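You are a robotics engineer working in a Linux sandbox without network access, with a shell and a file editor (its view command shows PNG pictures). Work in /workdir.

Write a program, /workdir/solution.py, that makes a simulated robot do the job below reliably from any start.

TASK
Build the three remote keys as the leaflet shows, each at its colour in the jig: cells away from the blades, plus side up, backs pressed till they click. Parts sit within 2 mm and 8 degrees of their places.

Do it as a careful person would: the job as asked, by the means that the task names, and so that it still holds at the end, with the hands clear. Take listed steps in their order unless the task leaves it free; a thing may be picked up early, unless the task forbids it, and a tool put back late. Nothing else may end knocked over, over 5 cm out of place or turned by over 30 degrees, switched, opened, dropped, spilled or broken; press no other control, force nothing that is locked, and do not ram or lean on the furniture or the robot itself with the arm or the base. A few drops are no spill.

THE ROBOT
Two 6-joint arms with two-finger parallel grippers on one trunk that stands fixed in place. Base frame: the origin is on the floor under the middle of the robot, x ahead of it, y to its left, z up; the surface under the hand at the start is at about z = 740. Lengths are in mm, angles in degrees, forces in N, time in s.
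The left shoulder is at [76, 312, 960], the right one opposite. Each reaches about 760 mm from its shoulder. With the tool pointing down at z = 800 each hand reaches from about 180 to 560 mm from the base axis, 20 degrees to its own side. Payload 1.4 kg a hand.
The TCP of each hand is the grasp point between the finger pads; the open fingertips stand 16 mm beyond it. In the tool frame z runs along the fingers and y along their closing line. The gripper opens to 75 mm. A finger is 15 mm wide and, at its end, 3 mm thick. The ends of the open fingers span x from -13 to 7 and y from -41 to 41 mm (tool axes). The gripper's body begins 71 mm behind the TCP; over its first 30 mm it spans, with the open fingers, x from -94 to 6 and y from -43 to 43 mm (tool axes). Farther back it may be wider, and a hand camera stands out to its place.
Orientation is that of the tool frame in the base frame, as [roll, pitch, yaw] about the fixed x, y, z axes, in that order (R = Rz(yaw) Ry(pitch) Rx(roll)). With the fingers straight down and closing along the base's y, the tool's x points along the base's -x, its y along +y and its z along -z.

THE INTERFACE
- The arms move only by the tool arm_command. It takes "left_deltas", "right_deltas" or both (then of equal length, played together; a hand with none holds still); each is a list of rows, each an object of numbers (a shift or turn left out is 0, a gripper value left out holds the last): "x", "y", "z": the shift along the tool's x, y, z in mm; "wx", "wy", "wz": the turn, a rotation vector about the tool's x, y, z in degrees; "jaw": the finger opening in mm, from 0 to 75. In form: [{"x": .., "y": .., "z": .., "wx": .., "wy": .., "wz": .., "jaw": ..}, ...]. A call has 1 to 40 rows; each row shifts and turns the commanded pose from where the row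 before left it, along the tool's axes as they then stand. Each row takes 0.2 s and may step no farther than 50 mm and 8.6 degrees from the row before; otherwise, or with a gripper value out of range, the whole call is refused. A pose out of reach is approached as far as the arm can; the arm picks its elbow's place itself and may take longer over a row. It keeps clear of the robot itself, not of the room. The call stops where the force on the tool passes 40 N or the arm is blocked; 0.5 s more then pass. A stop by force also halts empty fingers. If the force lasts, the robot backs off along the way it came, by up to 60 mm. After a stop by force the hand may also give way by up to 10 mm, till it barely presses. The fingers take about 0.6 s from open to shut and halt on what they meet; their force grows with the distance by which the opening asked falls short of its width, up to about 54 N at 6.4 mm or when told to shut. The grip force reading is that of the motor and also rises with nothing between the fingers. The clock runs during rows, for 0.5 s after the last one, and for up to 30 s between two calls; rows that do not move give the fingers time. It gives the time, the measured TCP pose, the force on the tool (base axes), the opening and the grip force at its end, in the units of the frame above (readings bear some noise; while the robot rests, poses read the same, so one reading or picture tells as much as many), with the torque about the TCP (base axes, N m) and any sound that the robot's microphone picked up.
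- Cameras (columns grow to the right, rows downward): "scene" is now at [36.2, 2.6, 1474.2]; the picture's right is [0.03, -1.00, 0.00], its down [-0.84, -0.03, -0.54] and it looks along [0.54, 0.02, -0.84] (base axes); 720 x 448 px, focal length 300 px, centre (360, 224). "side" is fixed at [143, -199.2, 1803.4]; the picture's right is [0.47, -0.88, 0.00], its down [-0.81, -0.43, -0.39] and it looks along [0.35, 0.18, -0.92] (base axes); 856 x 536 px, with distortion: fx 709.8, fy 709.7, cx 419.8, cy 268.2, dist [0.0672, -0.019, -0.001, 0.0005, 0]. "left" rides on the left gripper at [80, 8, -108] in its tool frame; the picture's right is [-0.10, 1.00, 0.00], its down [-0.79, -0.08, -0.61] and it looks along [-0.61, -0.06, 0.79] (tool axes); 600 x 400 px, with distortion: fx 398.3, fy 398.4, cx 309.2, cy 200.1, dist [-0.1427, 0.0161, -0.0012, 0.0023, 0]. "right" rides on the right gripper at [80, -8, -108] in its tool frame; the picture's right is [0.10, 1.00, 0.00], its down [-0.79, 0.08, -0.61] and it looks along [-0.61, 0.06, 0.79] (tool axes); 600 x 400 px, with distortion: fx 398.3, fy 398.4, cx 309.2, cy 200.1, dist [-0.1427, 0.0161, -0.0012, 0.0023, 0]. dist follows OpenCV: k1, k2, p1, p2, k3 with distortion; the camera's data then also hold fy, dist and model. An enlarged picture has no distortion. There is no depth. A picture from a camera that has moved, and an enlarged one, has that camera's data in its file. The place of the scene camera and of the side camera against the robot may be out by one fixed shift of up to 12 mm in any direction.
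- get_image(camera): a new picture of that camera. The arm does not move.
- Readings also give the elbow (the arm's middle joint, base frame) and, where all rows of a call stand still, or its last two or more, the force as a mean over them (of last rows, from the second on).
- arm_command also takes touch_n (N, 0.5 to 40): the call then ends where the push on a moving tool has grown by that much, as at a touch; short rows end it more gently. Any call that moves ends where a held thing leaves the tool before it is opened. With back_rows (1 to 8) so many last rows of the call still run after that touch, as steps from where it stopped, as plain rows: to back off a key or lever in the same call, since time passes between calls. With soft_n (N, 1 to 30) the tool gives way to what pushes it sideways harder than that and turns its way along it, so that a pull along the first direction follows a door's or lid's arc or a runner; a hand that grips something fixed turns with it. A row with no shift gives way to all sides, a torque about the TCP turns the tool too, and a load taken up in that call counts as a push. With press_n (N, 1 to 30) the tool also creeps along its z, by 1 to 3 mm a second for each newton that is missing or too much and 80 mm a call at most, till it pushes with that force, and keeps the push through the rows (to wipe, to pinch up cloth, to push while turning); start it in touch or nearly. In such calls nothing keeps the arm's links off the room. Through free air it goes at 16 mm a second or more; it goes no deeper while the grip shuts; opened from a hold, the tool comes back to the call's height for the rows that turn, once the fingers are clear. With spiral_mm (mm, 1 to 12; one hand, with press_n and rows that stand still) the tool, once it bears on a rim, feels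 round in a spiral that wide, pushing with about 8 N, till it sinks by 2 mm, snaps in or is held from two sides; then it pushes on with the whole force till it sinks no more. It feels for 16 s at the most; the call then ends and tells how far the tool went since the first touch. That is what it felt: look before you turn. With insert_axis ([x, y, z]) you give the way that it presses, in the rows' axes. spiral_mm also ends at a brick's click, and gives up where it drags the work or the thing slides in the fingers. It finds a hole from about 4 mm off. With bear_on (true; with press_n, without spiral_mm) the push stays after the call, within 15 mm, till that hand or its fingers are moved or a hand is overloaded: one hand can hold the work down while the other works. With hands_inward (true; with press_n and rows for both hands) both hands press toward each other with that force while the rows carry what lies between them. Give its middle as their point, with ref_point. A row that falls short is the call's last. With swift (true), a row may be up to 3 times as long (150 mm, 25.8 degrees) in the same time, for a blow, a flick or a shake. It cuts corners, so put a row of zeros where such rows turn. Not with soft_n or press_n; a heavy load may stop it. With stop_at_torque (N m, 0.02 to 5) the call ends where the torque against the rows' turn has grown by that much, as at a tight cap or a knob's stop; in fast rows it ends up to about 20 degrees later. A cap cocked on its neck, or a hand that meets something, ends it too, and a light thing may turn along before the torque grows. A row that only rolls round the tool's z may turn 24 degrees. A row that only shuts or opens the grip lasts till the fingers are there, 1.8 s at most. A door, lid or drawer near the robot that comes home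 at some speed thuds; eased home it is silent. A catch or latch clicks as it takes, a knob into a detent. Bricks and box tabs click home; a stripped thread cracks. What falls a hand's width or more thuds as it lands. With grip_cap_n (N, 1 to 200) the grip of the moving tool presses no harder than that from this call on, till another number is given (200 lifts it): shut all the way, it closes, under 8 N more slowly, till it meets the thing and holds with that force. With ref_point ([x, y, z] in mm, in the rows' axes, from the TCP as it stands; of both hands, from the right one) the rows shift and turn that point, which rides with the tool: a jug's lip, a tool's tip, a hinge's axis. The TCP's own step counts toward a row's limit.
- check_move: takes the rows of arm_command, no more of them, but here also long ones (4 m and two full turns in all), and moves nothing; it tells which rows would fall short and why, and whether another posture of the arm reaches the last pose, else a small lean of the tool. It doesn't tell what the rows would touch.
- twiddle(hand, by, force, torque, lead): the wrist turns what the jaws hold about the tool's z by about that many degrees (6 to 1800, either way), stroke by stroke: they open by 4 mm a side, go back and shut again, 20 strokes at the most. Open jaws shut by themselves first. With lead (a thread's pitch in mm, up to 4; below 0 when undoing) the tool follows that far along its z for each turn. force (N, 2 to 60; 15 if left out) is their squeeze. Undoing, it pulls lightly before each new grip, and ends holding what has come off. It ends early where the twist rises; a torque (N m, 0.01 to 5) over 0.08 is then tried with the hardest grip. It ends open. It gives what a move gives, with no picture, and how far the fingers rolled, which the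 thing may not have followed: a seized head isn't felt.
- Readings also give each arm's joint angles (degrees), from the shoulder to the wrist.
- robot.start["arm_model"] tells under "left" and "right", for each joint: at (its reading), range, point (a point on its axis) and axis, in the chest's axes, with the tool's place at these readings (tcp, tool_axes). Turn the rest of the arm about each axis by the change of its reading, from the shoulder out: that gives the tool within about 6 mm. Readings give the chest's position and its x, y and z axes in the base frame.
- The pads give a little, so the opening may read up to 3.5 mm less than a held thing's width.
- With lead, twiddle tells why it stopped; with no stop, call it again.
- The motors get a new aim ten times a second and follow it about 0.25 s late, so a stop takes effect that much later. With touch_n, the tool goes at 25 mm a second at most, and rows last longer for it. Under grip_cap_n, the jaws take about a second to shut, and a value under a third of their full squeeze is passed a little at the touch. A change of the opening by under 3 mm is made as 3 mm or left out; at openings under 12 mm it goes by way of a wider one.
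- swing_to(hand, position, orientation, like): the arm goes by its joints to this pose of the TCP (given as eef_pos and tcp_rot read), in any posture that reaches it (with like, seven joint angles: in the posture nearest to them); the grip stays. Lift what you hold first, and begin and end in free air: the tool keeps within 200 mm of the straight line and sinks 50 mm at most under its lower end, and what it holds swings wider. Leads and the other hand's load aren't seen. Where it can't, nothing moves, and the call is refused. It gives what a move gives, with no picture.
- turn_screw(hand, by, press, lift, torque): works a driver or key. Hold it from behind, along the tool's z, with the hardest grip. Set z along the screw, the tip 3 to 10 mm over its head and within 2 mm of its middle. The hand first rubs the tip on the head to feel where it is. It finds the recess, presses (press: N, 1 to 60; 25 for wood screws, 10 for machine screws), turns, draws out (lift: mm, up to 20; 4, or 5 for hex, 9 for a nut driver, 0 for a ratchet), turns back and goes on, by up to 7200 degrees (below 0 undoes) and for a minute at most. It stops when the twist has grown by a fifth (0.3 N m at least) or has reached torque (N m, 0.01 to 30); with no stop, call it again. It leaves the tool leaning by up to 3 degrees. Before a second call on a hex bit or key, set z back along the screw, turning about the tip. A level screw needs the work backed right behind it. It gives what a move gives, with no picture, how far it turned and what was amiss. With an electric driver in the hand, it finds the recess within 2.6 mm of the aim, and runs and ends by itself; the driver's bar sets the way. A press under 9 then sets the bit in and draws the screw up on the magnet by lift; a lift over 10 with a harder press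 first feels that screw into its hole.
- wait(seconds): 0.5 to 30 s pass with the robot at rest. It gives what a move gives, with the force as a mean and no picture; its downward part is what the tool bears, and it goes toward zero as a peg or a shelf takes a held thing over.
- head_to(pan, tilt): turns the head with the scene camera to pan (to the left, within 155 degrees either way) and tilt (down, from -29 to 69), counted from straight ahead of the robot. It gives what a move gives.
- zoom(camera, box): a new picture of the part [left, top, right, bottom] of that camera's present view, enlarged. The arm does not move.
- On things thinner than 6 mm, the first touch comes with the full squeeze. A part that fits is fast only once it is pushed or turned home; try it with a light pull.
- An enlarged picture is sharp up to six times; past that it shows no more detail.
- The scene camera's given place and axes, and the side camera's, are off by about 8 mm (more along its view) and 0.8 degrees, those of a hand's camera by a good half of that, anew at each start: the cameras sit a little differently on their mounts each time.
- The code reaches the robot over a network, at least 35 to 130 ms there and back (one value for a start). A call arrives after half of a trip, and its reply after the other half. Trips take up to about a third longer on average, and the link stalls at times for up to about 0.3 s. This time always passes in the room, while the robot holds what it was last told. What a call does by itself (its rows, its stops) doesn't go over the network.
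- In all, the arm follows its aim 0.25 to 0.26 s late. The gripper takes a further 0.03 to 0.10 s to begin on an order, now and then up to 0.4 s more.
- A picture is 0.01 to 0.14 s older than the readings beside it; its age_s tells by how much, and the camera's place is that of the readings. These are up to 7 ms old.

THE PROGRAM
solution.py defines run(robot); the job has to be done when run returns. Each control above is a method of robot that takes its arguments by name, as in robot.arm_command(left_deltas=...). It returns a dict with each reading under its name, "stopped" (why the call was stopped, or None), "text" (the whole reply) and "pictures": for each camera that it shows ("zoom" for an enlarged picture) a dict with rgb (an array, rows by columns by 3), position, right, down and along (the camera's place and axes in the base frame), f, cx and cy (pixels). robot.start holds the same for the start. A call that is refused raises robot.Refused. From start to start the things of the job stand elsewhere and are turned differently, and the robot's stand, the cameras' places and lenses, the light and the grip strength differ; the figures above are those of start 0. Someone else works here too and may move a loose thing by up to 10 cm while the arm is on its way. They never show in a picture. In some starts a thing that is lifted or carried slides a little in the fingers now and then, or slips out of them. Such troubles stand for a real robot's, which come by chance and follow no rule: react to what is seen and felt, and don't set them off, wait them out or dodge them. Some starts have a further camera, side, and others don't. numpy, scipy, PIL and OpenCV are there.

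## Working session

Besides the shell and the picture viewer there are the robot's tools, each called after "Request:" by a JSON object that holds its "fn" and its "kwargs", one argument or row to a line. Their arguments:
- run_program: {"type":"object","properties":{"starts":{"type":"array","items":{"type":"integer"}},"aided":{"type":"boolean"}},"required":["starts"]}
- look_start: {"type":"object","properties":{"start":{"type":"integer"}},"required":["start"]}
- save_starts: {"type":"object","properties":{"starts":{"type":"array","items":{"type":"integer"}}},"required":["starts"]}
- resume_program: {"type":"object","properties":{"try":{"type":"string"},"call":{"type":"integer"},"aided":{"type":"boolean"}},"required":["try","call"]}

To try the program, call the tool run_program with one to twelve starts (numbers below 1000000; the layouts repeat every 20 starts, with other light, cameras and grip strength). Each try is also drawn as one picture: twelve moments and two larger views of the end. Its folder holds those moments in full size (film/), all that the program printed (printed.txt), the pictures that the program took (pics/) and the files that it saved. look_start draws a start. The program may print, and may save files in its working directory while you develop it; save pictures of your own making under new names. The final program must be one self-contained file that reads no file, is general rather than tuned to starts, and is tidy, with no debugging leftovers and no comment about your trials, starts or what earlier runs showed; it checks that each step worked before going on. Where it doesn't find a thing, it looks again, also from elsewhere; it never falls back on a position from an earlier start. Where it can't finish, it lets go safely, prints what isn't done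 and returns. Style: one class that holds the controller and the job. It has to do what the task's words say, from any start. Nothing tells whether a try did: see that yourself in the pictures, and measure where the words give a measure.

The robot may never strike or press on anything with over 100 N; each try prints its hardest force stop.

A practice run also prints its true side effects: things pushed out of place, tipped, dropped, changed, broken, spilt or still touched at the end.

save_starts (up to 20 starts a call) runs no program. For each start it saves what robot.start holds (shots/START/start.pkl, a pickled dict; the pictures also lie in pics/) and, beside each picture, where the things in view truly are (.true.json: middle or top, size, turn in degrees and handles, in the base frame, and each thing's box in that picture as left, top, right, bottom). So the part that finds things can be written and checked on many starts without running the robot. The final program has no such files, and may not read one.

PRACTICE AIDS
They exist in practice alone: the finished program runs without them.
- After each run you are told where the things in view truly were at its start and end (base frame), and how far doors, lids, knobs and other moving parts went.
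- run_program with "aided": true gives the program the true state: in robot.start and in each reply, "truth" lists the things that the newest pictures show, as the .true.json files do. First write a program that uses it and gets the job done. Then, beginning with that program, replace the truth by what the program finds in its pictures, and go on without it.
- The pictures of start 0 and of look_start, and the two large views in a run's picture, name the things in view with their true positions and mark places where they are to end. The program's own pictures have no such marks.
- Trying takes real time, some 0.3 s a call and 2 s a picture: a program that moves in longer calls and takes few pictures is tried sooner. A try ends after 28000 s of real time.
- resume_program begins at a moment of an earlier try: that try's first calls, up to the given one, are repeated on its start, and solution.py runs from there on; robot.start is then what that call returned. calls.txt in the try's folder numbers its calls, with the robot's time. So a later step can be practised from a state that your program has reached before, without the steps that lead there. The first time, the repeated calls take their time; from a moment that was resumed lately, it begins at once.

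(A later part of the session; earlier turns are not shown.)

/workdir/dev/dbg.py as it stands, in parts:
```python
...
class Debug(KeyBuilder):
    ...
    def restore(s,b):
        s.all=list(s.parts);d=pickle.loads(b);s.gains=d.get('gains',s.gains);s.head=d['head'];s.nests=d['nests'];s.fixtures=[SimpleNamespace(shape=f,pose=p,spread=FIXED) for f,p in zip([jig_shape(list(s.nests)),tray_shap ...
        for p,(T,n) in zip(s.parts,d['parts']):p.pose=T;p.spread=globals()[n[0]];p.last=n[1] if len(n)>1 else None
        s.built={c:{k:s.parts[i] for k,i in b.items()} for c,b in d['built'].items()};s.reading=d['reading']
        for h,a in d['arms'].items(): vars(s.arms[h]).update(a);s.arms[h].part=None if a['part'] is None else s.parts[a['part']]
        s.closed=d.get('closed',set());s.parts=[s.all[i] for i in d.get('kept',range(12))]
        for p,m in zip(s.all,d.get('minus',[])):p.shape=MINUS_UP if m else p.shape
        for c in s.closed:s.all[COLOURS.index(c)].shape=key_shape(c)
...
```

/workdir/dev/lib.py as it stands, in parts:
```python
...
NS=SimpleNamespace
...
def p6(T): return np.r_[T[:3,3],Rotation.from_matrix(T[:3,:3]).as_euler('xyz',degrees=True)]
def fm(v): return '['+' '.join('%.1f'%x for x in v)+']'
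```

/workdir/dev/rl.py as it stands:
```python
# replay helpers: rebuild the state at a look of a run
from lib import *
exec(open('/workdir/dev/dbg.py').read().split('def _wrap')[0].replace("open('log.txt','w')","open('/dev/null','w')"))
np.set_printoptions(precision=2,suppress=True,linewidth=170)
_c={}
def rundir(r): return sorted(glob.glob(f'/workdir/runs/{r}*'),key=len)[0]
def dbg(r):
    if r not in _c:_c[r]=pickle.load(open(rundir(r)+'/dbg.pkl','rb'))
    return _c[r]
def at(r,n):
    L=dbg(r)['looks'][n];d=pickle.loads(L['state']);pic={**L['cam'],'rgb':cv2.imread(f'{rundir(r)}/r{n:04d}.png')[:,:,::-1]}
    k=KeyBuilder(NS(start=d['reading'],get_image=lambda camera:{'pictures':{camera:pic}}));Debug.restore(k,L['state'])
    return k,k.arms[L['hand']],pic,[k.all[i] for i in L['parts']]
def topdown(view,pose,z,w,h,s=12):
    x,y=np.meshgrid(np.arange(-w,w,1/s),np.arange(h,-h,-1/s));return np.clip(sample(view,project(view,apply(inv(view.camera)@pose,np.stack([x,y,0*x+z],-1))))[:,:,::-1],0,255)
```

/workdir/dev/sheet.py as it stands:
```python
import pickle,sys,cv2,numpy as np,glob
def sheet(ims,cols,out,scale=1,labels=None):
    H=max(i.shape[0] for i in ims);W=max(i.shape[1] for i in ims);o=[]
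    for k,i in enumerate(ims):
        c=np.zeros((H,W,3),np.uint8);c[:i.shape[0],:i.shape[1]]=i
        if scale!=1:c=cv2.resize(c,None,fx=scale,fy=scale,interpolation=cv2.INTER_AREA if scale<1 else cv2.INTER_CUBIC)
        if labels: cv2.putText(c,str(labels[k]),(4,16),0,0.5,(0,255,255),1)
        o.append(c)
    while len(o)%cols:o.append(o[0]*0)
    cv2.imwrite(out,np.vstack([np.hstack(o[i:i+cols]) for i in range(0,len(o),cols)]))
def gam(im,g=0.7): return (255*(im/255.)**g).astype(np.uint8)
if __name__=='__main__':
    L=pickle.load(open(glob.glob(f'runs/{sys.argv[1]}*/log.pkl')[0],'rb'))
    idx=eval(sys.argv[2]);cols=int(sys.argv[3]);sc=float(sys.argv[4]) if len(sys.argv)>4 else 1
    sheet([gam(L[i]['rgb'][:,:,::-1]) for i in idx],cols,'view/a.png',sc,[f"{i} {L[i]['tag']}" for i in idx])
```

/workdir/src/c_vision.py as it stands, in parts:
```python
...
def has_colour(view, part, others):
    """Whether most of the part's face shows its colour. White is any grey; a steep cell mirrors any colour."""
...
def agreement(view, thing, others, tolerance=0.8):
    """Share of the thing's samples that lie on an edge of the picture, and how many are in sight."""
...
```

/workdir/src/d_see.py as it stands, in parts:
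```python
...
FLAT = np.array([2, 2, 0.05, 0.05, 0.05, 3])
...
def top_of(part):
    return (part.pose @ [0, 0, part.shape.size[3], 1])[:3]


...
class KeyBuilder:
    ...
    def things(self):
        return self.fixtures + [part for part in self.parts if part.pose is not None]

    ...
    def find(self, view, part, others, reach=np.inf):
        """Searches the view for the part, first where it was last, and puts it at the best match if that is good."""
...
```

Request:
{"fn": "run_program", "kwargs": {
  "starts": [60,61,62,63,64,65,66,67,68,69],
  "aided": true
}}

```text
start 60: the program ran to its end; ended at 615 s after 617 calls; force stops 0; side effects: none; picture: runs/036_start60/film.png
truly, at the start (base frame, mm): key shell middle [457.0, 188.0, 759.0], turned -88.0 degrees; circuit board middle [475.0, -233.0, 759.0], turned -85.0 degrees; coin cell middle [533.0, 247.0, 748.0], turned -74.0 degrees; key shell middle [445.0, 126.0, 759.0], turned -88.0 degrees; circuit board middle [480.0, -303.0, 759.0], turned -87.0 degrees; coin cell middle [546.0, 201.0, 757.0], turned -85.0 degrees; key shell middle [439.0, 254.0, 759.0], turned -91.0 degrees; circuit board middle [487.0, -361.0, 759.0], turned -85.0 degrees; coin cell middle [547.0, 138.0, 757.0], turned -67.0 degrees; key back middle [643.0, -376.0, 748.0], turned 18.0 degrees; key back middle [625.0, -183.0, 748.0], turned -75.0 degrees; key back middle [571.0, -288.0, 754.0], turned -85.0 degrees
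truly, at the end (base frame, mm): key shell middle [491.0, 25.0, 756.0], turned -85.0 degrees; circuit board middle [485.0, -126.0, 759.0], turned -85.0 degrees; coin cell middle [456.0, 21.0, 760.0], turned -111.0 degrees; key shell middle [498.0, -50.0, 756.0], turned -85.0 degrees; circuit board middle [478.0, -51.0, 759.0], turned -86.0 degrees; coin cell middle [470.0, -128.0, 760.0], turned -125.0 degrees; key shell middle [505.0, -124.0, 756.0], turned -85.0 degrees; circuit board middle [470.0, 23.0, 759.0], turned -84.0 degrees; coin cell middle [463.0, -53.0, 760.0], turned -84.0 degrees; key back middle [471.0, 23.0, 763.0], turned 96.0 degrees; key back middle [478.0, -52.0, 763.0], turned -85.0 degrees; key back middle [485.0, -126.0, 763.0], turned -84.0 degrees

start 61: the program ran to its end; ended at 647 s after 624 calls; force stops 0; side effects: none; picture: runs/036_start61/film.png
truly, at the start (base frame, mm): key shell middle [489.0, 237.0, 759.0], turned -87.0 degrees; circuit board middle [478.0, -194.0, 759.0], turned -90.0 degrees; coin cell middle [572.0, 281.0, 748.0], turned -83.0 degrees; key shell middle [493.0, 168.0, 759.0], turned -90.0 degrees; circuit board middle [478.0, -258.0, 759.0], turned -90.0 degrees; coin cell middle [575.0, 240.0, 748.0], turned -93.0 degrees; key shell middle [489.0, 297.0, 759.0], turned -89.0 degrees; circuit board middle [481.0, -318.0, 759.0], turned -92.0 degrees; coin cell middle [591.0, 178.0, 753.0], turned -85.0 degrees; key back middle [568.0, -407.0, 744.0], turned -6.0 degrees; key back middle [568.0, -195.0, 754.0], turned -90.0 degrees; key back middle [668.0, -313.0, 744.0], turned -23.0 degrees
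truly, at the end (base frame, mm): key shell middle [517.0, 61.0, 756.0], turned -90.0 degrees; circuit board middle [498.0, 61.0, 759.0], turned -89.0 degrees; coin cell middle [483.0, 61.0, 760.0], turned -100.0 degrees; key shell middle [517.0, -14.0, 756.0], turned -90.0 degrees; circuit board middle [497.0, -88.0, 759.0], turned -90.0 degrees; coin cell middle [482.0, -14.0, 760.0], turned -128.0 degrees; key shell middle [517.0, -89.0, 756.0], turned -90.0 degrees; circuit board middle [497.0, -14.0, 759.0], turned -90.0 degrees; coin cell middle [482.0, -89.0, 760.0], turned 167.0 degrees; key back middle [497.0, 61.0, 763.0], turned 90.0 degrees; key back middle [497.0, -14.0, 763.0], turned -90.0 degrees; key back middle [497.0, -89.0, 763.0], turned 90.0 degrees
fit_part: a shell is not where it was

start 62: the program ran to its end; ended at 582 s after 590 calls; force stops 0; side effects: none; picture: runs/036_start62/film.png
truly, at the start (base frame, mm): key shell middle [479.0, 232.0, 759.0], turned -88.0 degrees; circuit board middle [461.0, -199.0, 759.0], turned -90.0 degrees; coin cell middle [575.0, 270.0, 748.0], turned -92.0 degrees; key shell middle [480.0, 160.0, 759.0], turned -86.0 degrees; circuit board middle [460.0, -263.0, 759.0], turned -90.0 degrees; coin cell middle [573.0, 227.0, 757.0], turned -90.0 degrees; key shell middle [478.0, 298.0, 759.0], turned -91.0 degrees; circuit board middle [471.0, -321.0, 759.0], turned -86.0 degrees; coin cell middle [570.0, 172.0, 754.0], turned -91.0 degrees; key back middle [575.0, -387.0, 747.0], turned -165.0 degrees; key back middle [551.0, -199.0, 754.0], turned -90.0 degrees; key back middle [550.0, -263.0, 754.0], turned -90.0 degrees; leaflet middle [760.0, -1.0, 873.0], turned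 -84.0 degrees
truly, at the end (base frame, mm): key shell middle [501.0, 57.0, 756.0], turned -90.0 degrees; circuit board middle [480.0, 57.0, 759.0], turned -90.0 degrees; coin cell middle [466.0, 57.0, 760.0], turned -97.0 degrees; key shell middle [501.0, -18.0, 756.0], turned -90.0 degrees; circuit board middle [481.0, -94.0, 759.0], turned -90.0 degrees; coin cell middle [466.0, -18.0, 760.0], turned -120.0 degrees; key shell middle [500.0, -93.0, 756.0], turned -90.0 degrees; circuit board middle [481.0, -18.0, 759.0], turned -91.0 degrees; coin cell middle [466.0, -94.0, 760.0], turned -174.0 degrees; key back middle [481.0, 57.0, 763.0], turned -90.0 degrees; key back middle [481.0, -18.0, 763.0], turned -90.0 degrees; key back middle [480.0, -93.0, 763.0], turned -90.0 degrees

start 63: the program ran to its end; ended at 670 s after 679 calls; force stops 0; side effects: none; picture: runs/036_start63/film.png
truly, at the start (base frame, mm): key shell middle [441.0, 305.0, 759.0], turned -84.0 degrees; circuit board middle [472.0, -120.0, 759.0], turned -84.0 degrees; coin cell middle [531.0, 365.0, 752.0], turned -84.0 degrees; key shell middle [448.0, 241.0, 759.0], turned -84.0 degrees; circuit board middle [479.0, -184.0, 759.0], turned -84.0 degrees; coin cell middle [536.0, 316.0, 757.0], turned -84.0 degrees; key shell middle [447.0, 365.0, 759.0], turned -88.0 degrees; circuit board middle [486.0, -247.0, 759.0], turned -84.0 degrees; coin cell middle [536.0, 270.0, 748.0], turned -101.0 degrees; key back middle [607.0, -364.0, 744.0], turned 24.0 degrees; key back middle [662.0, -119.0, 744.0], turned -160.0 degrees; key back middle [645.0, -234.0, 748.0], turned 99.0 degrees
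truly, at the end (base frame, mm): key shell middle [484.0, 138.0, 756.0], turned -84.0 degrees; circuit board middle [464.0, 137.0, 759.0], turned -83.0 degrees; coin cell middle [466.0, -14.0, 760.0], turned 123.0 degrees; key shell middle [492.0, 64.0, 756.0], turned -84.0 degrees; circuit board middle [472.0, 61.0, 759.0], turned -84.0 degrees; coin cell middle [457.0, 59.0, 760.0], turned -124.0 degrees; key shell middle [500.0, -11.0, 756.0], turned -84.0 degrees; circuit board middle [481.0, -12.0, 759.0], turned -83.0 degrees; coin cell middle [449.0, 135.0, 760.0], turned 150.0 degrees; key back middle [464.0, 136.0, 763.0], turned 96.0 degrees; key back middle [472.0, 61.0, 764.0], turned -82.0 degrees; key back middle [480.0, -13.0, 763.0], turned 97.0 degrees
fit_part: the board of the red key doesn't go home

start 64: the program ran to its end; ended at 743 s after 684 calls; force stops 0; side effects: none; picture: runs/036_start64/film.png
truly, at the start (base frame, mm): key shell middle [458.0, 299.0, 759.0], turned -84.0 degrees; circuit board middle [486.0, -126.0, 759.0], turned -84.0 degrees; coin cell middle [549.0, 364.0, 754.0], turned -89.0 degrees; key shell middle [470.0, 233.0, 759.0], turned -75.0 degrees; circuit board middle [489.0, -188.0, 759.0], turned -82.0 degrees; coin cell middle [551.0, 306.0, 757.0], turned -79.0 degrees; key shell middle [456.0, 370.0, 759.0], turned -85.0 degrees; circuit board middle [499.0, -253.0, 759.0], turned -84.0 degrees; coin cell middle [560.0, 245.0, 757.0], turned -84.0 degrees; key back middle [704.0, -185.0, 744.0], turned 49.0 degrees; key back middle [623.0, -65.0, 748.0], turned -64.0 degrees; key back middle [582.0, -180.0, 754.0], turned -84.0 degrees
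truly, at the end (base frame, mm): key shell middle [499.0, 133.0, 756.0], turned -84.0 degrees; circuit board middle [488.0, 55.0, 759.0], turned -84.0 degrees; coin cell middle [480.0, -20.0, 760.0], turned -80.0 degrees; key shell middle [507.0, 58.0, 756.0], turned -84.0 degrees; circuit board middle [495.0, -18.0, 759.0], turned -84.0 degrees; coin cell middle [464.0, 129.0, 760.0], turned 154.0 degrees; key shell middle [515.0, -17.0, 756.0], turned -84.0 degrees; circuit board middle [479.0, 131.0, 759.0], turned -84.0 degrees; coin cell middle [473.0, 53.0, 760.0], turned -113.0 degrees; key back middle [480.0, 131.0, 763.0], turned 96.0 degrees; key back middle [487.0, 56.0, 763.0], turned -84.0 degrees; key back middle [495.0, -19.0, 763.0], turned -84.0 degrees

start 65: the program ran to its end; ended at 665 s after 644 calls; force stops 0; side effects: none; picture: runs/036_start65/film.png
truly, at the start (base frame, mm): key shell middle [489.0, 202.0, 759.0], turned -93.0 degrees; circuit board middle [455.0, -222.0, 759.0], turned -93.0 degrees; coin cell middle [585.0, 252.0, 754.0], turned -104.0 degrees; key shell middle [484.0, 132.0, 759.0], turned -97.0 degrees; circuit board middle [449.0, -281.0, 759.0], turned -93.0 degrees; coin cell middle [578.0, 183.0, 748.0], turned -98.0 degrees; key shell middle [490.0, 259.0, 759.0], turned -94.0 degrees; circuit board middle [458.0, -346.0, 759.0], turned -95.0 degrees; coin cell middle [573.0, 131.0, 754.0], turned -83.0 degrees; key back middle [539.0, -354.0, 754.0], turned -93.0 degrees; key back middle [583.0, -137.0, 751.0], turned 64.0 degrees; key back middle [542.0, -290.0, 754.0], turned -93.0 degrees
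truly, at the end (base frame, mm): key shell middle [506.0, 31.0, 756.0], turned -93.0 degrees; circuit board middle [485.0, 32.0, 759.0], turned -93.0 degrees; coin cell middle [468.0, -41.0, 760.0], turned 13.0 degrees; key shell middle [502.0, -44.0, 756.0], turned -93.0 degrees; circuit board middle [478.0, -118.0, 759.0], turned -93.0 degrees; coin cell middle [470.0, 33.0, 760.0], turned -98.0 degrees; key shell middle [499.0, -119.0, 756.0], turned -93.0 degrees; circuit board middle [483.0, -42.0, 759.0], turned -92.0 degrees; coin cell middle [464.0, -117.0, 760.0], turned 68.0 degrees; key back middle [486.0, 32.0, 763.0], turned -93.0 degrees; key back middle [482.0, -43.0, 763.0], turned 87.0 degrees; key back middle [479.0, -118.0, 763.0], turned -93.0 degrees

start 66: the program ran to its end; ended at 598 s after 566 calls; force stops 0; side effects: none; picture: runs/036_start66/film.png
truly, at the start (base frame, mm): key shell middle [443.0, 243.0, 759.0], turned -90.0 degrees; circuit board middle [473.0, -191.0, 759.0], turned -91.0 degrees; coin cell middle [544.0, 304.0, 757.0], turned -80.0 degrees; key shell middle [465.0, 175.0, 759.0], turned -82.0 degrees; circuit board middle [465.0, -248.0, 759.0], turned -98.0 degrees; coin cell middle [550.0, 238.0, 755.0], turned -96.0 degrees; key shell middle [448.0, 310.0, 759.0], turned -92.0 degrees; circuit board middle [463.0, -313.0, 759.0], turned -87.0 degrees; coin cell middle [550.0, 181.0, 757.0], turned -87.0 degrees; key back middle [692.0, -272.0, 744.0], turned 65.0 degrees; key back middle [544.0, -120.0, 753.0], turned 119.0 degrees; key back middle [549.0, -245.0, 754.0], turned -87.0 degrees
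truly, at the end (base frame, mm): key shell middle [484.0, 72.0, 756.0], turned -87.0 degrees; circuit board middle [464.0, 71.0, 759.0], turned -87.0 degrees; coin cell middle [449.0, 70.0, 760.0], turned -32.0 degrees; key shell middle [487.0, -3.0, 756.0], turned -87.0 degrees; circuit board middle [471.0, -79.0, 759.0], turned -87.0 degrees; coin cell middle [456.0, -79.0, 760.0], turned -86.0 degrees; key shell middle [491.0, -78.0, 756.0], turned -87.0 degrees; circuit board middle [468.0, -4.0, 759.0], turned -87.0 degrees; coin cell middle [453.0, -4.0, 760.0], turned -118.0 degrees; key back middle [464.0, 71.0, 763.0], turned 93.0 degrees; key back middle [467.0, -4.0, 763.0], turned 93.0 degrees; key back middle [471.0, -79.0, 763.0], turned -87.0 degrees

start 67: the program ran to its end; ended at 667 s after 706 calls; force stops 0; side effects: none; picture: runs/036_start67/film.png
truly, at the start (base frame, mm): key shell middle [462.0, 122.0, 759.0], turned -93.0 degrees; circuit board middle [428.0, -303.0, 759.0], turned -93.0 degrees; coin cell middle [551.0, 170.0, 748.0], turned -94.0 degrees; key shell middle [453.0, 60.0, 759.0], turned -95.0 degrees; circuit board middle [437.0, -370.0, 759.0], turned -93.0 degrees; coin cell middle [547.0, 96.0, 748.0], turned -90.0 degrees; key shell middle [472.0, 185.0, 759.0], turned -93.0 degrees; circuit board middle [421.0, -431.0, 759.0], turned -93.0 degrees; coin cell middle [545.0, 56.0, 748.0], turned -97.0 degrees; key back middle [549.0, -521.0, 744.0], turned -163.0 degrees; key back middle [581.0, -323.0, 748.0], turned 23.0 degrees; key back middle [577.0, -430.0, 748.0], turned -34.0 degrees
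truly, at the end (base frame, mm): key shell middle [483.0, -51.0, 756.0], turned -93.0 degrees; circuit board middle [458.0, -125.0, 759.0], turned -94.0 degrees; coin cell middle [447.0, -48.0, 760.0], turned -140.0 degrees; key shell middle [478.0, -125.0, 756.0], turned -93.0 degrees; circuit board middle [454.0, -199.0, 759.0], turned -94.0 degrees; coin cell middle [438.0, -197.0, 760.0], turned -116.0 degrees; key shell middle [474.0, -200.0, 756.0], turned -93.0 degrees; circuit board middle [463.0, -49.0, 759.0], turned -93.0 degrees; coin cell middle [442.0, -124.0, 760.0], turned -113.0 degrees; key back middle [463.0, -49.0, 763.0], turned -94.0 degrees; key back middle [458.0, -124.0, 763.0], turned 87.0 degrees; key back middle [454.0, -199.0, 763.0], turned 86.0 degrees

start 68: the program ran to its end; ended at 915 s after 734 calls; force stops 0; side effects: none; picture: runs/036_start68/film.png
truly, at the start (base frame, mm): key shell middle [503.0, 278.0, 759.0], turned -100.0 degrees; circuit board middle [450.0, -140.0, 759.0], turned -95.0 degrees; coin cell middle [606.0, 337.0, 757.0], turned -98.0 degrees; key shell middle [499.0, 218.0, 759.0], turned -95.0 degrees; circuit board middle [461.0, -205.0, 759.0], turned -96.0 degrees; coin cell middle [587.0, 275.0, 752.0], turned -92.0 degrees; key shell middle [511.0, 346.0, 759.0], turned -95.0 degrees; circuit board middle [437.0, -268.0, 759.0], turned -95.0 degrees; coin cell middle [595.0, 210.0, 757.0], turned -91.0 degrees; key back middle [420.0, -362.0, 744.0], turned -156.0 degrees; key back middle [539.0, -149.0, 754.0], turned -95.0 degrees; key back middle [651.0, -192.0, 744.0], turned 180.0 degrees
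truly, at the end (base frame, mm): key shell middle [378.0, 146.0, 744.0], turned -95.0 degrees; circuit board middle [486.0, 37.0, 759.0], turned -95.0 degrees; coin cell middle [465.0, -36.0, 760.0], turned -146.0 degrees; key shell middle [506.0, 35.0, 756.0], turned -96.0 degrees; circuit board middle [461.0, -205.0, 759.0], turned -96.0 degrees; coin cell middle [587.0, 275.0, 752.0], turned -92.0 degrees; key shell middle [499.0, -39.0, 756.0], turned -96.0 degrees; circuit board middle [479.0, -38.0, 759.0], turned -95.0 degrees; coin cell middle [470.0, 38.0, 760.0], turned -117.0 degrees; key back middle [420.0, -362.0, 744.0], turned -156.0 degrees; key back middle [486.0, 37.0, 763.0], turned -96.0 degrees; key back middle [479.0, -37.0, 763.0], turned -96.0 degrees
fit_part: the shell of the red key has left its place
fit_part: a shell is nowhere to be seen
fit_part: a shell is nowhere to be seen
fit_part: a shell is nowhere to be seen
fit_part: a shell is nowhere to be seen
fit_part: a shell is nowhere to be seen
fit_part: a shell is nowhere to be seen
fit_part: a shell is nowhere to be seen
fit_part: a shell is nowhere to be seen
not done: the shell of the red key
not done: the board of the red key
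not done: the cell of the red key
not done: the back of the red key

start 69: the program ran to its end; ended at 712 s after 749 calls; force stops 0; side effects: none; picture: runs/036_start69/film.png
truly, at the start (base frame, mm): key shell middle [494.0, 129.0, 759.0], turned -91.0 degrees; circuit board middle [437.0, -301.0, 759.0], turned -93.0 degrees; coin cell middle [583.0, 181.0, 752.0], turned -107.0 degrees; key shell middle [504.0, 66.0, 759.0], turned -97.0 degrees; circuit board middle [434.0, -360.0, 759.0], turned -95.0 degrees; coin cell middle [576.0, 135.0, 748.0], turned -96.0 degrees; key shell middle [502.0, 190.0, 759.0], turned -95.0 degrees; circuit board middle [428.0, -423.0, 759.0], turned -95.0 degrees; coin cell middle [586.0, 71.0, 748.0], turned -96.0 degrees; key back middle [485.0, -513.0, 744.0], turned 42.0 degrees; key back middle [530.0, -305.0, 754.0], turned -95.0 degrees; key back middle [710.0, -426.0, 744.0], turned 38.0 degrees
truly, at the end (base frame, mm): key shell middle [504.0, -46.0, 756.0], turned -95.0 degrees; circuit board middle [478.0, -118.0, 759.0], turned -95.0 degrees; coin cell middle [455.0, -192.0, 760.0], turned -77.0 degrees; key shell middle [497.0, -120.0, 756.0], turned -95.0 degrees; circuit board middle [470.0, -193.0, 759.0], turned -95.0 degrees; coin cell middle [469.0, -42.0, 760.0], turned -110.0 degrees; key shell middle [490.0, -195.0, 756.0], turned -95.0 degrees; circuit board middle [484.0, -43.0, 759.0], turned -95.0 degrees; coin cell middle [463.0, -116.0, 760.0], turned -71.0 degrees; key back middle [484.0, -44.0, 763.0], turned 84.0 degrees; key back middle [477.0, -118.0, 763.0], turned -96.0 degrees; key back middle [470.0, -193.0, 763.0], turned 86.0 degrees
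```

```bash
cd /workdir && dev/sm 036 | cut -c1-900; cat dev/lg; cat dev/hv.py; cat dev/hf.py
```

```text
== 036_start60 |17 shR |50 shW |81 shB SD |144 boR |178 boW (210 sl3.9 xy4.7,0.8 0.62/0.85) N |226 boB |271 ceR (319 sl3.3 xy-0.0,0.5 0.91/0.98) N (333 sl3.0 xy0.3,0.5 0.91/0.99) |334 ceW N |378 ceB (427 sl9.8 xy-0.9,-0.5 0.73/0.99) N |454 baR P11 |499 baW P14 (547 sl4.9 xy-0.3,-0.5 0.88/0.84) |547 baB P11 END 607
== 036_start61 |17 shR |51 shW |77 shB SD !104 a shell is not where it was |114 shB |159 boR (188 sl1.6 xy0.6,-0.8 0.66/0.68) |188 boW |219 boB |259 ceR N |317 ceW (378 sl1.1 xy1.5,-1.4 0.99/1.0) N |392 ceB SD N (474 sl3.6 xy-0.2,-0.9 0.95/0.9) |485 baR P11 |540 baW T567:2.9[-1.6 -2.6 0.6] P11 (577 sl3.7 xy-0.3,-0.4 0.9/0.78) |577 baB P14 END 614
== 036_start62 |17 shR |50 shW |78 shB SD |145 boR |177 boW |208 boB |250 ceR N (316 sl4.8 xy-0.1,0.2 0.88/0.95) |317 ceW N |359 ceB SD (430 sl1.0 xy1.3,0.9 0.99/1.0) N |455 baR T494:2.9[-2.6 -2.0 -0.1] P11 |504 baW P11 (541 sl19.9 xy0.0,0.0 0.69/0.73) |541 baB P11 END 580
== 036_start63 |17 shR |49 shW |79 shB |118 boR (151 sl8.8 xy1.9,1.7 0.26/0.8) !151 the board of the red key doesn't go home |161 boR |230 boW |273 boB |310 ceR N |355 ceW N (391 sl4.4 xy0.1,0.2 0.9/0.98) |392 ceB SD N (479 sl5.0 xy0.4,-0.4 0.83/0.96) |490 baR P11 |528 baW T570:2.9[-2.3 -2.3 1.0] P23 P8 599:pop P11 (624 sl4.4 xy0.7,-0.4 0.66/0.69) |624 baB T659:2.5[-0.5 -1.9 0.6] P11 END 669
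== 036_start64 |17 shR |46 shW |81 shB |127 boR SD T183:2.9[-1.8 2.3 2.8] |188 boW |219 boB |261 ceR N (305 sl3.9 xy-0.2,0.3 0.9/0.98) |306 ceW N (344 sl4.1 xy-0.8,0.8 0.99/0.88) |345 ceB SD N |467 baR DRAG SEARCH SD P11 |587 baW P11 (624 sl3.6 xy0.2,-0.3 0.84/0.81) |624 baB T663:2.5[-2.2 -2.1 1.7] P14 END 674
== 036_start65 |17 shR |46 shW |83 shB SD T152:2.9[-2.7 -1.4 4.1] (157 sl4.2 xy3.9,0.3 0.61/0.91) N |182 boR |217 boW |247 boB |290 ceR N (342 sl3.8 xy-0.8,0.4 0.94/0.95) |343 ceW SD (403 sl3.0 xy1.3,1.1 0.93/1.0) N |418 ceB SD N |505 baR P11 |544 baW P14 |584 baB P14 END 634
== 036_start66 |17 shR |64 shW |99 shB |134 boR |164 boW |191 boB |241 ceR (273 sl2.7 xy1.3,-0.8 0.98/1.0) N (286 sl4.3 xy-0.5,0.5 0.92/0.88) |287 ceW N |330 ceB SD N |421 baR P11 |467 baW T494:2.9[-3.0 -2.1 1.2] P11 (504 sl1.1 xy0.2,-0.4 0.84/0.96) |504 baB P11 END 556
== 036_start67 |17 shR |66 shW |101 shB SD |178 boR |207 boW |251 boB |294 ceR N |375 ceW (460 sl6.7 xy1.0,-2.4 0.73/1.0) N |480 ceB (538 sl0.8 xy1.8,-1.5 1.0/1.0) N (552 sl2.7 xy-1.0,1.3 0.95/0.98) |563 baR P14 |599 baW P11 (646 sl5.6 xy-0.3,-0.3 0.84/0.87) |646 baB P11 (696 sl0.5 xy-0.5,-0.4 0.84/0.91) END 696
== 036_start68 |17 shR |51 shW |91 shB |138 boR SD !182 the shell of the red key has left its place SD |202 shR SEARCH !227 a shell is nowhere to be seen |237 shR SEARCH !262 a shell is nowhere to be seen |272 shR SEARCH !297 a shell is nowhere to be seen |307 shR SEARCH !332 a shell is nowhere to be seen |342 shR SEARCH !367 a shell is nowhere to be seen |377 shR SEARCH !402 a shell is nowhere to be seen |412 shR SEARCH !437 a shell is nowhere to be seen |447 shR SEARCH !472 a shell is nowhere to be seen |482 boW |511 boB T540:2.9[-1.8 -3.1 2.3] |545 ceW N (609 sl4.2 xy-0.5,0.2 0.92/0.81) |610 ceB (635 sl1.8 xy1.6,-0.8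 0.99/1.0) N |648 baW P11 (688 sl7.3 xy0.4,-0.2 0.77/0.63) |688 baB T723:2.5[-1.2 -1.6 1.4] P11 END 733
== 036_start69 |17 shR |51 shW |87 shB SD |161 boR |197 boW |229 boB |267 ceR (342 sl8.6 xy1.0,-0.9 0.55/0.92) N (358 sl7.7 xy0.8,-0.4 0.58/0.93) N (374 sl5.7 xy1.3,-1.0 0.52/1.0) N |391 ceW (441 sl3.9 xy1.8,-1.3 0.93/0.99) N |455 ceB SD N |579 baR P11 |629 baW T663:2.9[-2.0 -2.5 1.2] P11 (673 sl1.2 xy0.2,-0.5 0.86/0.93) |673 baB DRAG SEARCH P14 END 739
#!/bin/bash
# lg RUN FROM TO [grep]
awk -v a=$2 -v b=$3 '$1+0>=a && $1+0<=b' /workdir/runs/$1*/log.txt | grep "${4:-.}" | sed 's/  */ /g; s/-0\.0 /0 /g; s/ 0\.0 / 0 /g' | cut -c1-170
# hv.py cols RUN:n:x,y ... : head pictures round a place, with the state after the survey
from rl import *
ims=[];lab=[]
for a in sys.argv[2:]:
    r,n,xy=a.split(':');n=int(n);D=dbg(r);n=min(D['heads'],key=lambda m:abs(m-n));H=D['heads'][n]
    v=NS(**H['view'],image=cv2.imread(f'{rundir(r)}/h{n:04d}.png')[:,:,::-1].astype(np.float32),gradients={})
    k=KeyBuilder(NS(start=pickle.loads(H['state'])['reading']));Debug.restore(k,D['states'][n]);v.camera=k.head
    ims.append(around(v,NS(pose=frame(*eval(xy),752)),150,1.5,k.things()[3:],k.things()));lab.append(f'{r[4:]} {n}')
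sheet(ims,int(sys.argv[1]),'/workdir/view/a.png',1,lab)
# hf.py RUN:n ... : redo the survey on a stored head view, compare with the truth
from rl import *
NM={'shell':'key shell','board':'circuit board','cell':'coin cell','back':'key back'}
import os
A=[]
for a in sys.argv[1:]:
    if ':' in a: A.append((a.split(':')[0],int(a.split(':')[1])))
    else: A+=[(os.path.basename(x),n) for x in sorted(glob.glob(f'/workdir/runs/{a}*')) for n in dbg(os.path.basename(x))['heads']]
for r,n in A:
    D=dbg(r);n=min(D['heads'],key=lambda m:abs(m-n));H=D['heads'][n]
    if H['state'] is None: continue
    k=KeyBuilder(NS(start=pickle.loads(H['state'])['reading']));Debug.restore(k,H['state'])
    lost=[p for p in k.parts if p.pose is None]
    if not lost: continue
    v=NS(**H['view'],image=cv2.imread(f'{rundir(r)}/h{n:04d}.png')[:,:,::-1].astype(np.float32),gradients={});v.camera=k.head
    k.park=lambda a:None;k.head_view=lambda:v;t0=time.time();k.survey()
    def mid(p): return (p.pose@[20*(p.kind=='shell'),0,p.shape.size[3]/2,1])[:3]
    def tr(p,d=0): return min([t for t in H['truth'] if t['name']==NM[p.kind]],key=lambda t:norm(t['centre']-mid(p)-d),default={'centre':np.zeros(3),'tilt':0})
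    d=np.median([tr(p)['centre']-mid(p) for p in k.parts if p.pose is not None],0)
    for p in lost: print(r,n,p.kind,p.tint,'NONE' if p.pose is None else f"{fm(tr(p,d)['centre']-mid(p)-d)} s{slope(p.pose):.0f}/{tr(p,d)['tilt']} {'F'*(p.spread is FLAT)}{'-'*(p.shape is MINUS_UP)} {agreement(v,p,k.things())[0]:.2f}",'%.0fs'%(time.time()-t0),flush=True)
```

```bash
cd /workdir && cat dev/rl.py; dev/lg 036_start68 136 240 | head -70; cd dev; export OMP_NUM_THREADS=1; python3 hv.py 3 036_start68:137:420,130 036_start68:201:420,130 036_start68:236:420,130
```

```text
# replay helpers: rebuild the state at a look of a run
from lib import *
exec(open('/workdir/dev/dbg.py').read().split('def _wrap')[0].replace("open('log.txt','w')","open('/dev/null','w')"))
np.set_printoptions(precision=2,suppress=True,linewidth=170)
_c={}
def rundir(r): return sorted(glob.glob(f'/workdir/runs/{r}*'),key=len)[0]
def dbg(r):
    if r not in _c:_c[r]=pickle.load(open(rundir(r)+'/dbg.pkl','rb'))
    return _c[r]
def at(r,n):
    L=dbg(r)['looks'][n];d=pickle.loads(L['state']);pic={**L['cam'],'rgb':cv2.imread(f'{rundir(r)}/r{n:04d}.png')[:,:,::-1]}
    k=KeyBuilder(NS(start=d['reading'],get_image=lambda camera:{'pictures':{camera:pic}}));Debug.restore(k,L['state'])
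    return k,k.arms[L['hand']],pic,[k.all[i] for i in L['parts']]
def topdown(view,pose,z,w,h,s=12):
    x,y=np.meshgrid(np.arange(-w,w,1/s),np.arange(h,-h,-1/s));return np.clip(sample(view,project(view,apply(inv(view.camera)@pose,np.stack([x,y,0*x+z],-1))))[:,:,::-1],0,255)
138 FIT_PART board red
138 plan 91 right turn None tool [425.6 -250.2 775.1 0 0 -5.7] w 24.8 0.5s
138 plan 90 right turn None tool [448.9 -187.7 775.1 0 0 14.2] w 24.8 0.5s
138 plan 75 left turn 0 tool [436.0 -119.7 775.8 0 -25.0 -59.6] w 24.8 0.6s
138 PICK back6 
138 plan 97 left turn None tool [494.9 128.8 774.4 -0.6 -4.8 -5.4] w 38 0.1s
140 look l cam 0.85/575/1 jump 1.3 0.6 back 0.97 [496.7 129.0 752.4 0 -0.3 174.4]
142 look l cam 0.88/482/1 jump 0.8 0.1 back 0.94 [496.7 129.0 752.3 0.1 -0.3 174.3]
143 servo 1 left [0.8 -0.2 -1.8 -0.3 -0.2 -0.1] F [5.5 -2.2 -0.8]
144 look l cam 0.89/454/1 jump 0.9 0.2 back 0.92 [496.7 128.9 752.3 0.1 -0.3 174.3]
147 servo 3 left [-0.1 0 -0.3 0 -0.1 0.0] F [-8.2 4.3 1.5]
148 look l cam 0.88/426/1 jump 1.2 0.2 back 0.91 [496.7 129.0 752.3 0.1 -0.3 174.3]
148 servo 0 left [0.8 -0.3 0.6 -0.1 -0.3 -0.1] F [-8.2 4.3 1.5]
149 jaw 34.5 37.0 30.6
151 look l cam 0.83/572/1 jump 1.2 0.1 held 0.83 [-1.3 0 -19.6 -0.1 -4.6 -179.7] at [495.6 128.6 788.8 0.1 0.7 174.6]
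151 SET_DOWN left 
153 look l cam 0.61/427/2 jump 0.9 0.2 held 0.83 [-1.2 0 -19.6 -0.2 -4.8 -179.8] at [361.0 162.7 790.4 0 -0.5 174.4]
154 servo 1 left [-3.2 0.9 -2.4 0.1 0.7 0.2] F [-0.2 -1.5 2.0]
155 look l cam 0.75/158/1 jump 0.4 0.1 held 0.87 [-1.2 0 -19.6 -0.1 -4.8 -179.8] at [361.8 163.3 749.3 0 -0.8 174.6]
161 servo 6 left [-4.0 2.0 0 0.2 0.7 0.1] F [-1.7 0.7 4.1]
161 LET_GO left 8
162 jaw 46.0 46.2 0.0
165 look l cam 0.59/279/2 jump 0.7 0.2 back 0.78 [361.0 164.2 740.0 0 0.0 174.7]F
165 PICK board5 
165 plan 74 left turn 0 tool [436.0 -119.7 775.8 0 -25.0 -59.6] w 24.8 0.7s
167 look l cam 0.72/594/1 jump 1.5 0.4 board 0.74 [453.0 -124.4 755.0 0 0 -5.6]F
169 look l cam 0.70/487/2 jump 0.6 0.1 board 0.71 [452.9 -124.2 755.0 0 0.0 -5.6]F
172 servo 3 left [0 0.1 -1.0 0 0.1 0.1] F [2.6 -2.0 -2.0]
173 look l cam 0.67/474/2 jump 0.4 0 board 0.68 [453.0 -124.3 755.0 0 0.0 -5.6]F
176 servo 3 left [0.5 0.1 0.1 -0.2 -0.1 -0.2] F [-4.9 5.3 2.1]
177 look l cam 0.64/460/2 jump 0.8 0.1 board 0.60 [453.9 -125.0 755.0 0 0.0 -5.9]F
177 servo 0 left [-0.6 0 0.0 -0.3 -0.2 0.1] F [-4.9 5.3 2.1]
178 jaw 19.3 23.8 53.2
180 look l cam 0.76/328/1 jump 0.4 0.1 held 0.63 [2.6 12.1 -24.5 20.8 14.8 56.7] at [451.7 -121.7 788.9 -0.6 -0.3 -5.9]
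181 INSERT left red 0
182 look l cam 0.57/783/2 jump 1.2 0.3 held 0.64 [2.6 12.2 -24.5 20.8 14.8 56.7] at [491.3 138.4 795.5 0.2 0.5 -5.1]
182 TROUBLE insert the shell of the red key has left its place
182 TROUBLE fit_part the shell of the red key has left its place
182 RECOVER
182 SET_DOWN left 
184 look l cam 0.71/712/1 jump 1.1 0.1 held 0.62 [2.6 12.2 -24.5 20.8 14.9 56.7] at [343.3 24.1 788.7 0.3 0.5 -5.5]
186 servo 2 left [-0.5 0 -0.8 0.2 0.3 -0.0] F [0.1 1.4 -3.5]
187 look l cam 0.64/593/2 jump 0.4 0.1 held 0.58 [2.6 12.2 -24.5 20.9 14.9 56.7] at [350.1 13.6 751.1 0.2 0.3 -5.6]
188 servo 1 left [0.4 -0.7 0.3 -0.2 -0.1 -0.1] F [0.5 0.1 6.0]
188 LET_GO left 8
189 jaw 32.8 32.7 0.1
192 look l cam 0.94/281/1 jump 0.9 0.2 board 0.86 [351.6 11.8 740.0 0 0.0 -5.3]F
192 SURVEY
202 FIT_PART shell red
202 SEARCH shell0 True
204 look l cam 0.92/413/1 jump 1.0 0.1
206 look l cam 0.86/313/1 jump 0.8 0.2
208 look l cam 0.79/580/1 jump 1.0 0.3
210 look l cam 0.89/620/1 jump 1.2 0.1
212 look l cam 0.86/609/1 jump 1.2 0.2
214 look l cam 0.92/199/1 jump 1.1 0.3
216 look l cam 0.81/208/1 jump 1.3 0.2
218 look l cam 0.92/155/1 jump 1.1 0.2
220 look l cam 0.93/96/1 jump 0.8 0.2
223 look r cam 0.87/558/1 jump 1.2 0.2
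225 look r cam 0.86/452/1 jump 1.1 0.5
227 look r cam 0.90/148/1 jump 1.0 0.2
227 TROUBLE fit_part a shell is nowhere to be seen
227 RECOVER
227 SURVEY
237 FIT_PART shell red
237 SEARCH shell0 True
239 look l cam 0.91/514/1 jump 0.6 0.1
```

View /workdir/view/a.png

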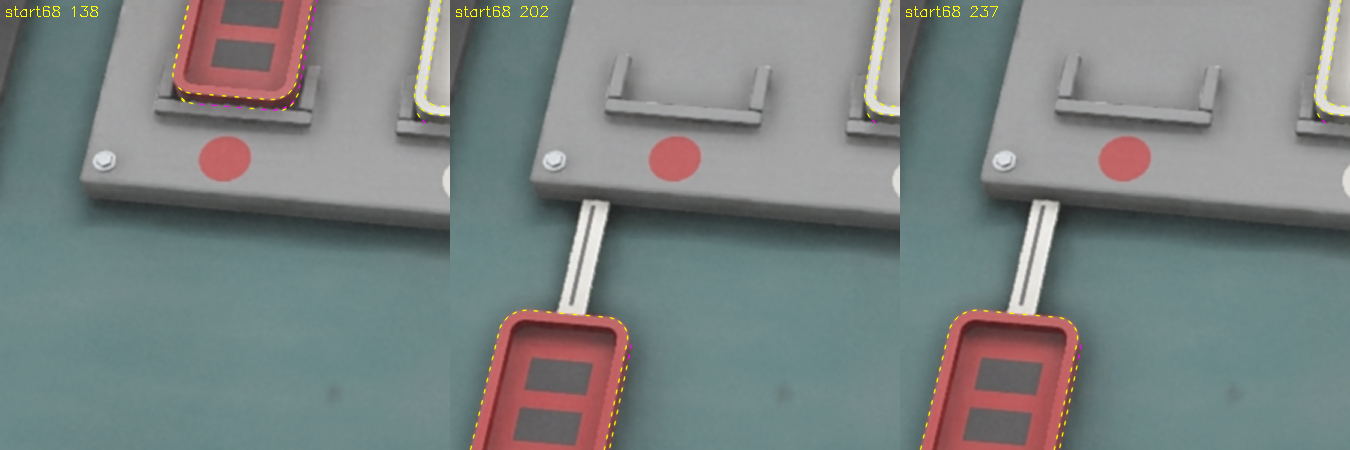

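```bash
cd /workdir/dev; export OMP_NUM_THREADS=1; cat lib.py; cat > t.py <<'E'
from rl import *
r='036_start68';D=dbg(r)
print(list(D['heads']))
for n in list(D['heads'])[:2]:
    k=KeyBuilder(NS(start=pickle.loads(D['states'][n])['reading']));Debug.restore(k,D['states'][n])
    print(n,[None if k.all[i].pose is None else fm(p6(k.all[i].pose)) for i in (0,6,7,8)])
n=list(D['heads'])[1]
im=cv2.imread(f'{rundir(r)}/h{n:04d}.png');cv2.imwrite('/workdir/view/a.png',cv2.resize(im,None,fx=.55,fy=.55,interpolation=cv2.INTER_AREA))
E
python3 t.py
```

```text
import sys,glob,pickle,time,json
sys.path.insert(0,'/workdir/dev')
from sheet import sheet,gam
_s=''.join(open(_f).read() for _f in sorted(glob.glob('/workdir/src/[a-y]_*.py')));open('/workdir/view/all.py','w').write(_s);exec(compile(_s,'/workdir/view/all.py','exec'))
np.set_printoptions(precision=2,suppress=True,linewidth=170)
NS=SimpleNamespace
def load(n,f='log.pkl'): return pickle.load(open(sorted(glob.glob(f'/workdir/runs/{n}*/{f}'),key=len)[0],'rb'))
def overlay(view,things,others=None,sc=1,box=None,g=.7):
    im=gam(np.clip(view.image[:,:,::-1],0,255),g);o=np.zeros(2)
    if box is not None:
        box=[int(max(b,0)) for b in box];im=im[box[1]:box[3],box[0]:box[2]];o=np.array(box[:2])
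    im=cv2.resize(im,None,fx=sc,fy=sc,interpolation=cv2.INTER_CUBIC)
    for t in things:
        e=seen_edges(view,t,things if others is None else others)
        if not len(e):continue
        u,n=project_edges(view,inv(view.camera)@t.pose,e);gp,s=edge_gaps(view,u,n,e,2)
        for a,b,k in zip((u-o+.5)*sc-.5,n,(abs(gp)<.8)&(s>3)):
            d=b[::-1]*[1,-1]*(1+sc*.7);cv2.line(im,tuple(((a-d)*16).astype(int)),tuple(((a+d)*16).astype(int)),(0,255,255) if k else (255,0,255),1,cv2.LINE_AA,4)
    return im
def around(view,t,r,sc,things=None,others=None):
    u=project(view,apply(inv(view.camera)@t.pose,np.array([[0,0,4.]])))[0];return overlay(view,[t] if things is None else things,others,sc,[u[0]-r,u[1]-r,u[0]+r,u[1]+r])
def p6(T): return np.r_[T[:3,3],Rotation.from_matrix(T[:3,:3]).as_euler('xyz',degrees=True)]
def fm(v): return '['+' '.join('%.1f'%x for x in v)+']'
[12, 138, 202, 237, 272, 307, 342, 377, 412, 447, 482]
12 ['[486.9 297.2 755.0 -0.0 -0.0 -10.3]', None, '[542.8 -133.1 749.0 0.0 0.0 174.6]', '[654.5 -175.9 740.0 0.0 0.0 89.9]']
138 ['[496.9 129.1 752.0 0.0 0.0 -5.5]', '[495.3 128.5 754.5 0.6 -0.2 174.6]', '[542.8 -133.1 749.0 0.0 0.0 174.6]', '[654.5 -175.9 740.0 0.0 0.0 89.9]']
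```

View /workdir/view/a.png

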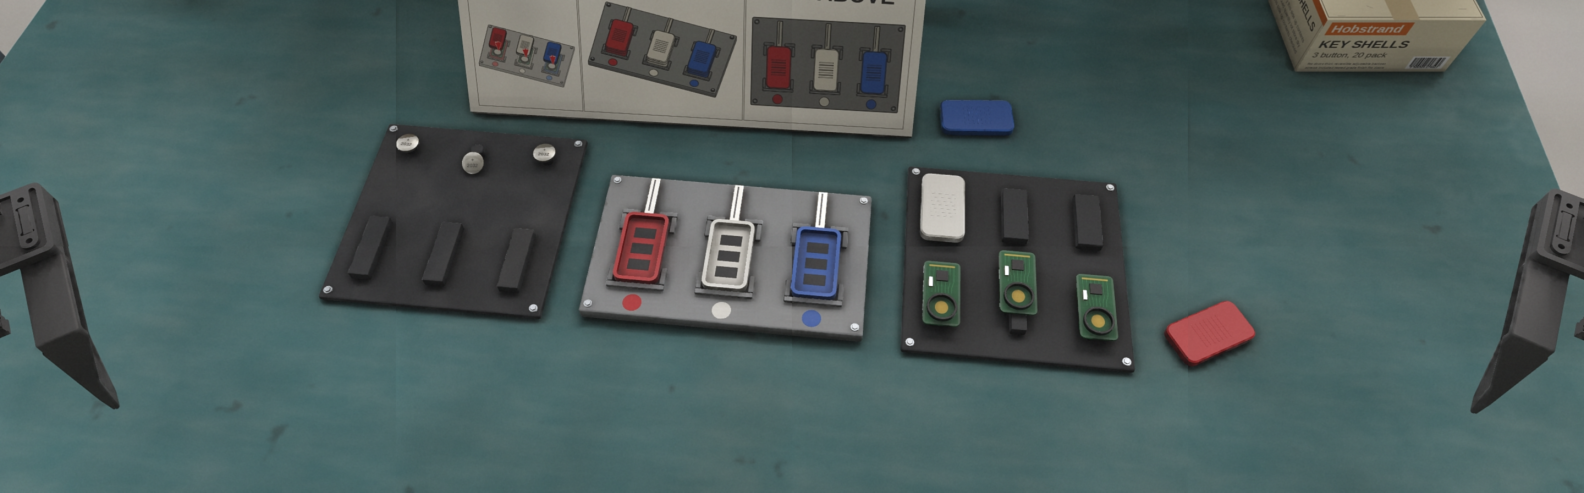

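```bash
cd /workdir/dev; export OMP_NUM_THREADS=1; cat > t.py <<'E'
from rl import *
import lib
r='036_start68';D=dbg(r);n=138;H=D['heads'][n]
k=KeyBuilder(NS(start=pickle.loads(H['state'])['reading']));Debug.restore(k,H['state'])
v=NS(**H['view'],image=cv2.imread(f'{rundir(r)}/h{n:04d}.png')[:,:,::-1].astype(np.float32),gradients={});v.camera=k.head
p=k.all[6];S=k.suspicion
def sus(t):
    o=[x for x in k.things() if x is not p];s=S(t);top=top_of(t)
    print(fm(p6(t.pose)),t.spread is FLAT,agreement(v,t,o),s,has_colour(v,t,o),fm(inv(k.jig.pose)@[*top,1]));return s
k.suspicion=sus;print(k.find(v,p,k.things()))
E
python3 t.py; cat ph.py
```

```text
[425.3 -347.0 740.0 -0.0 0.0 114.4] True (0.4900557804381651, 83) 0.0 True [-26.3 -405.2 -3.0 1.0]
[708.2 21.6 746.6 1.2 12.1 -1.2] False (0.3883321668612496, 72) 0.1 True [221.8 -11.2 3.4 1.0]
[444.5 610.5 746.9 9.5 10.8 -154.1] False (0.5860782307248037, 85) 1 False [-101.3 550.2 3.6 1.0]
[741.6 165.9 746.7 -16.5 -15.8 179.4] False (0.35710469807785983, 72) 0.1 False [241.9 133.4 3.0 1.0]
[766.7 -600.5 748.0 -34.5 -6.1 -95.6] False (0.4687554784364054, 87) 1 True [343.0 -623.9 3.4 1.0]
[761.5 -581.5 745.8 15.8 -7.5 98.5] False (0.365531542932204, 87) 1 False [333.6 -606.8 2.4 1.0]
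[495.2 128.5 754.7 -0.6 0.2 -5.4] False (0.7143961452914269, 83) 0.0 True [-2.3 75.0 11.7 1.0]
[425.2 -50.6 756.3 -8.8 -5.1 -98.2] False (0.20670488231038164, 70) 0.0 False [-53.4 -109.5 13.2 1.0]
[519.5 -54.3 757.3 -15.7 -12.8 -169.1] False (0.23265720509943363, 85) 0.0 False [42.0 -106.6 13.7 1.0]
[494.0 31.1 757.1 13.3 -8.8 -99.1] False (0.232633077287834, 76) 0.0 False [3.9 -20.8 13.8 1.0]
[431.4 25.5 758.8 -8.7 2.9 -94.1] False (0.2687299714438638, 77) 0.0 False [-54.6 -34.2 15.7 1.0]
[497.6 129.2 751.0 0.0 -0.3 -5.5] False (0.9842409804364571, 13) 0.0 True [-0.1 75.8 8.0 1.0]
[490.5 54.3 750.8 -0.0 0.4 173.8] False (0.2665888724691198, 15) 0.0 False [0.1 0.5 7.8 1.0]
[490.1 -24.3 751.9 -0.9 -24.3 -7.3] False (0.23927190767971043, 21) 0.0 False [3.6 -77.5 8.1 1.0]
0.7143961452914269
from t3 import *
for r in sys.argv[1:]:
    L=load('0[01][09]*start'+r);k=KeyBuilder(Stub(L));v=k.head_view();k.find_fixtures(v)
    Q=[k.find(v,p,k.things()) for p in k.parts];o=f'{r} real min {min(Q[:9]):.2f} cells {np.array(Q[9:])} '
    for i in (0,1,2,3,6,7,8,9):
        e=NS(**vars(k.parts[i]));e.pose=None;q=k.find(v,e,k.things())
        if q: o+=f' {e.kind}{e.tint[0]} {q:.2f} {(inv(k.jig.pose)@e.pose)[:3,3].round()} s{slope(e.pose):.0f}'
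    print(o,flush=True)
```

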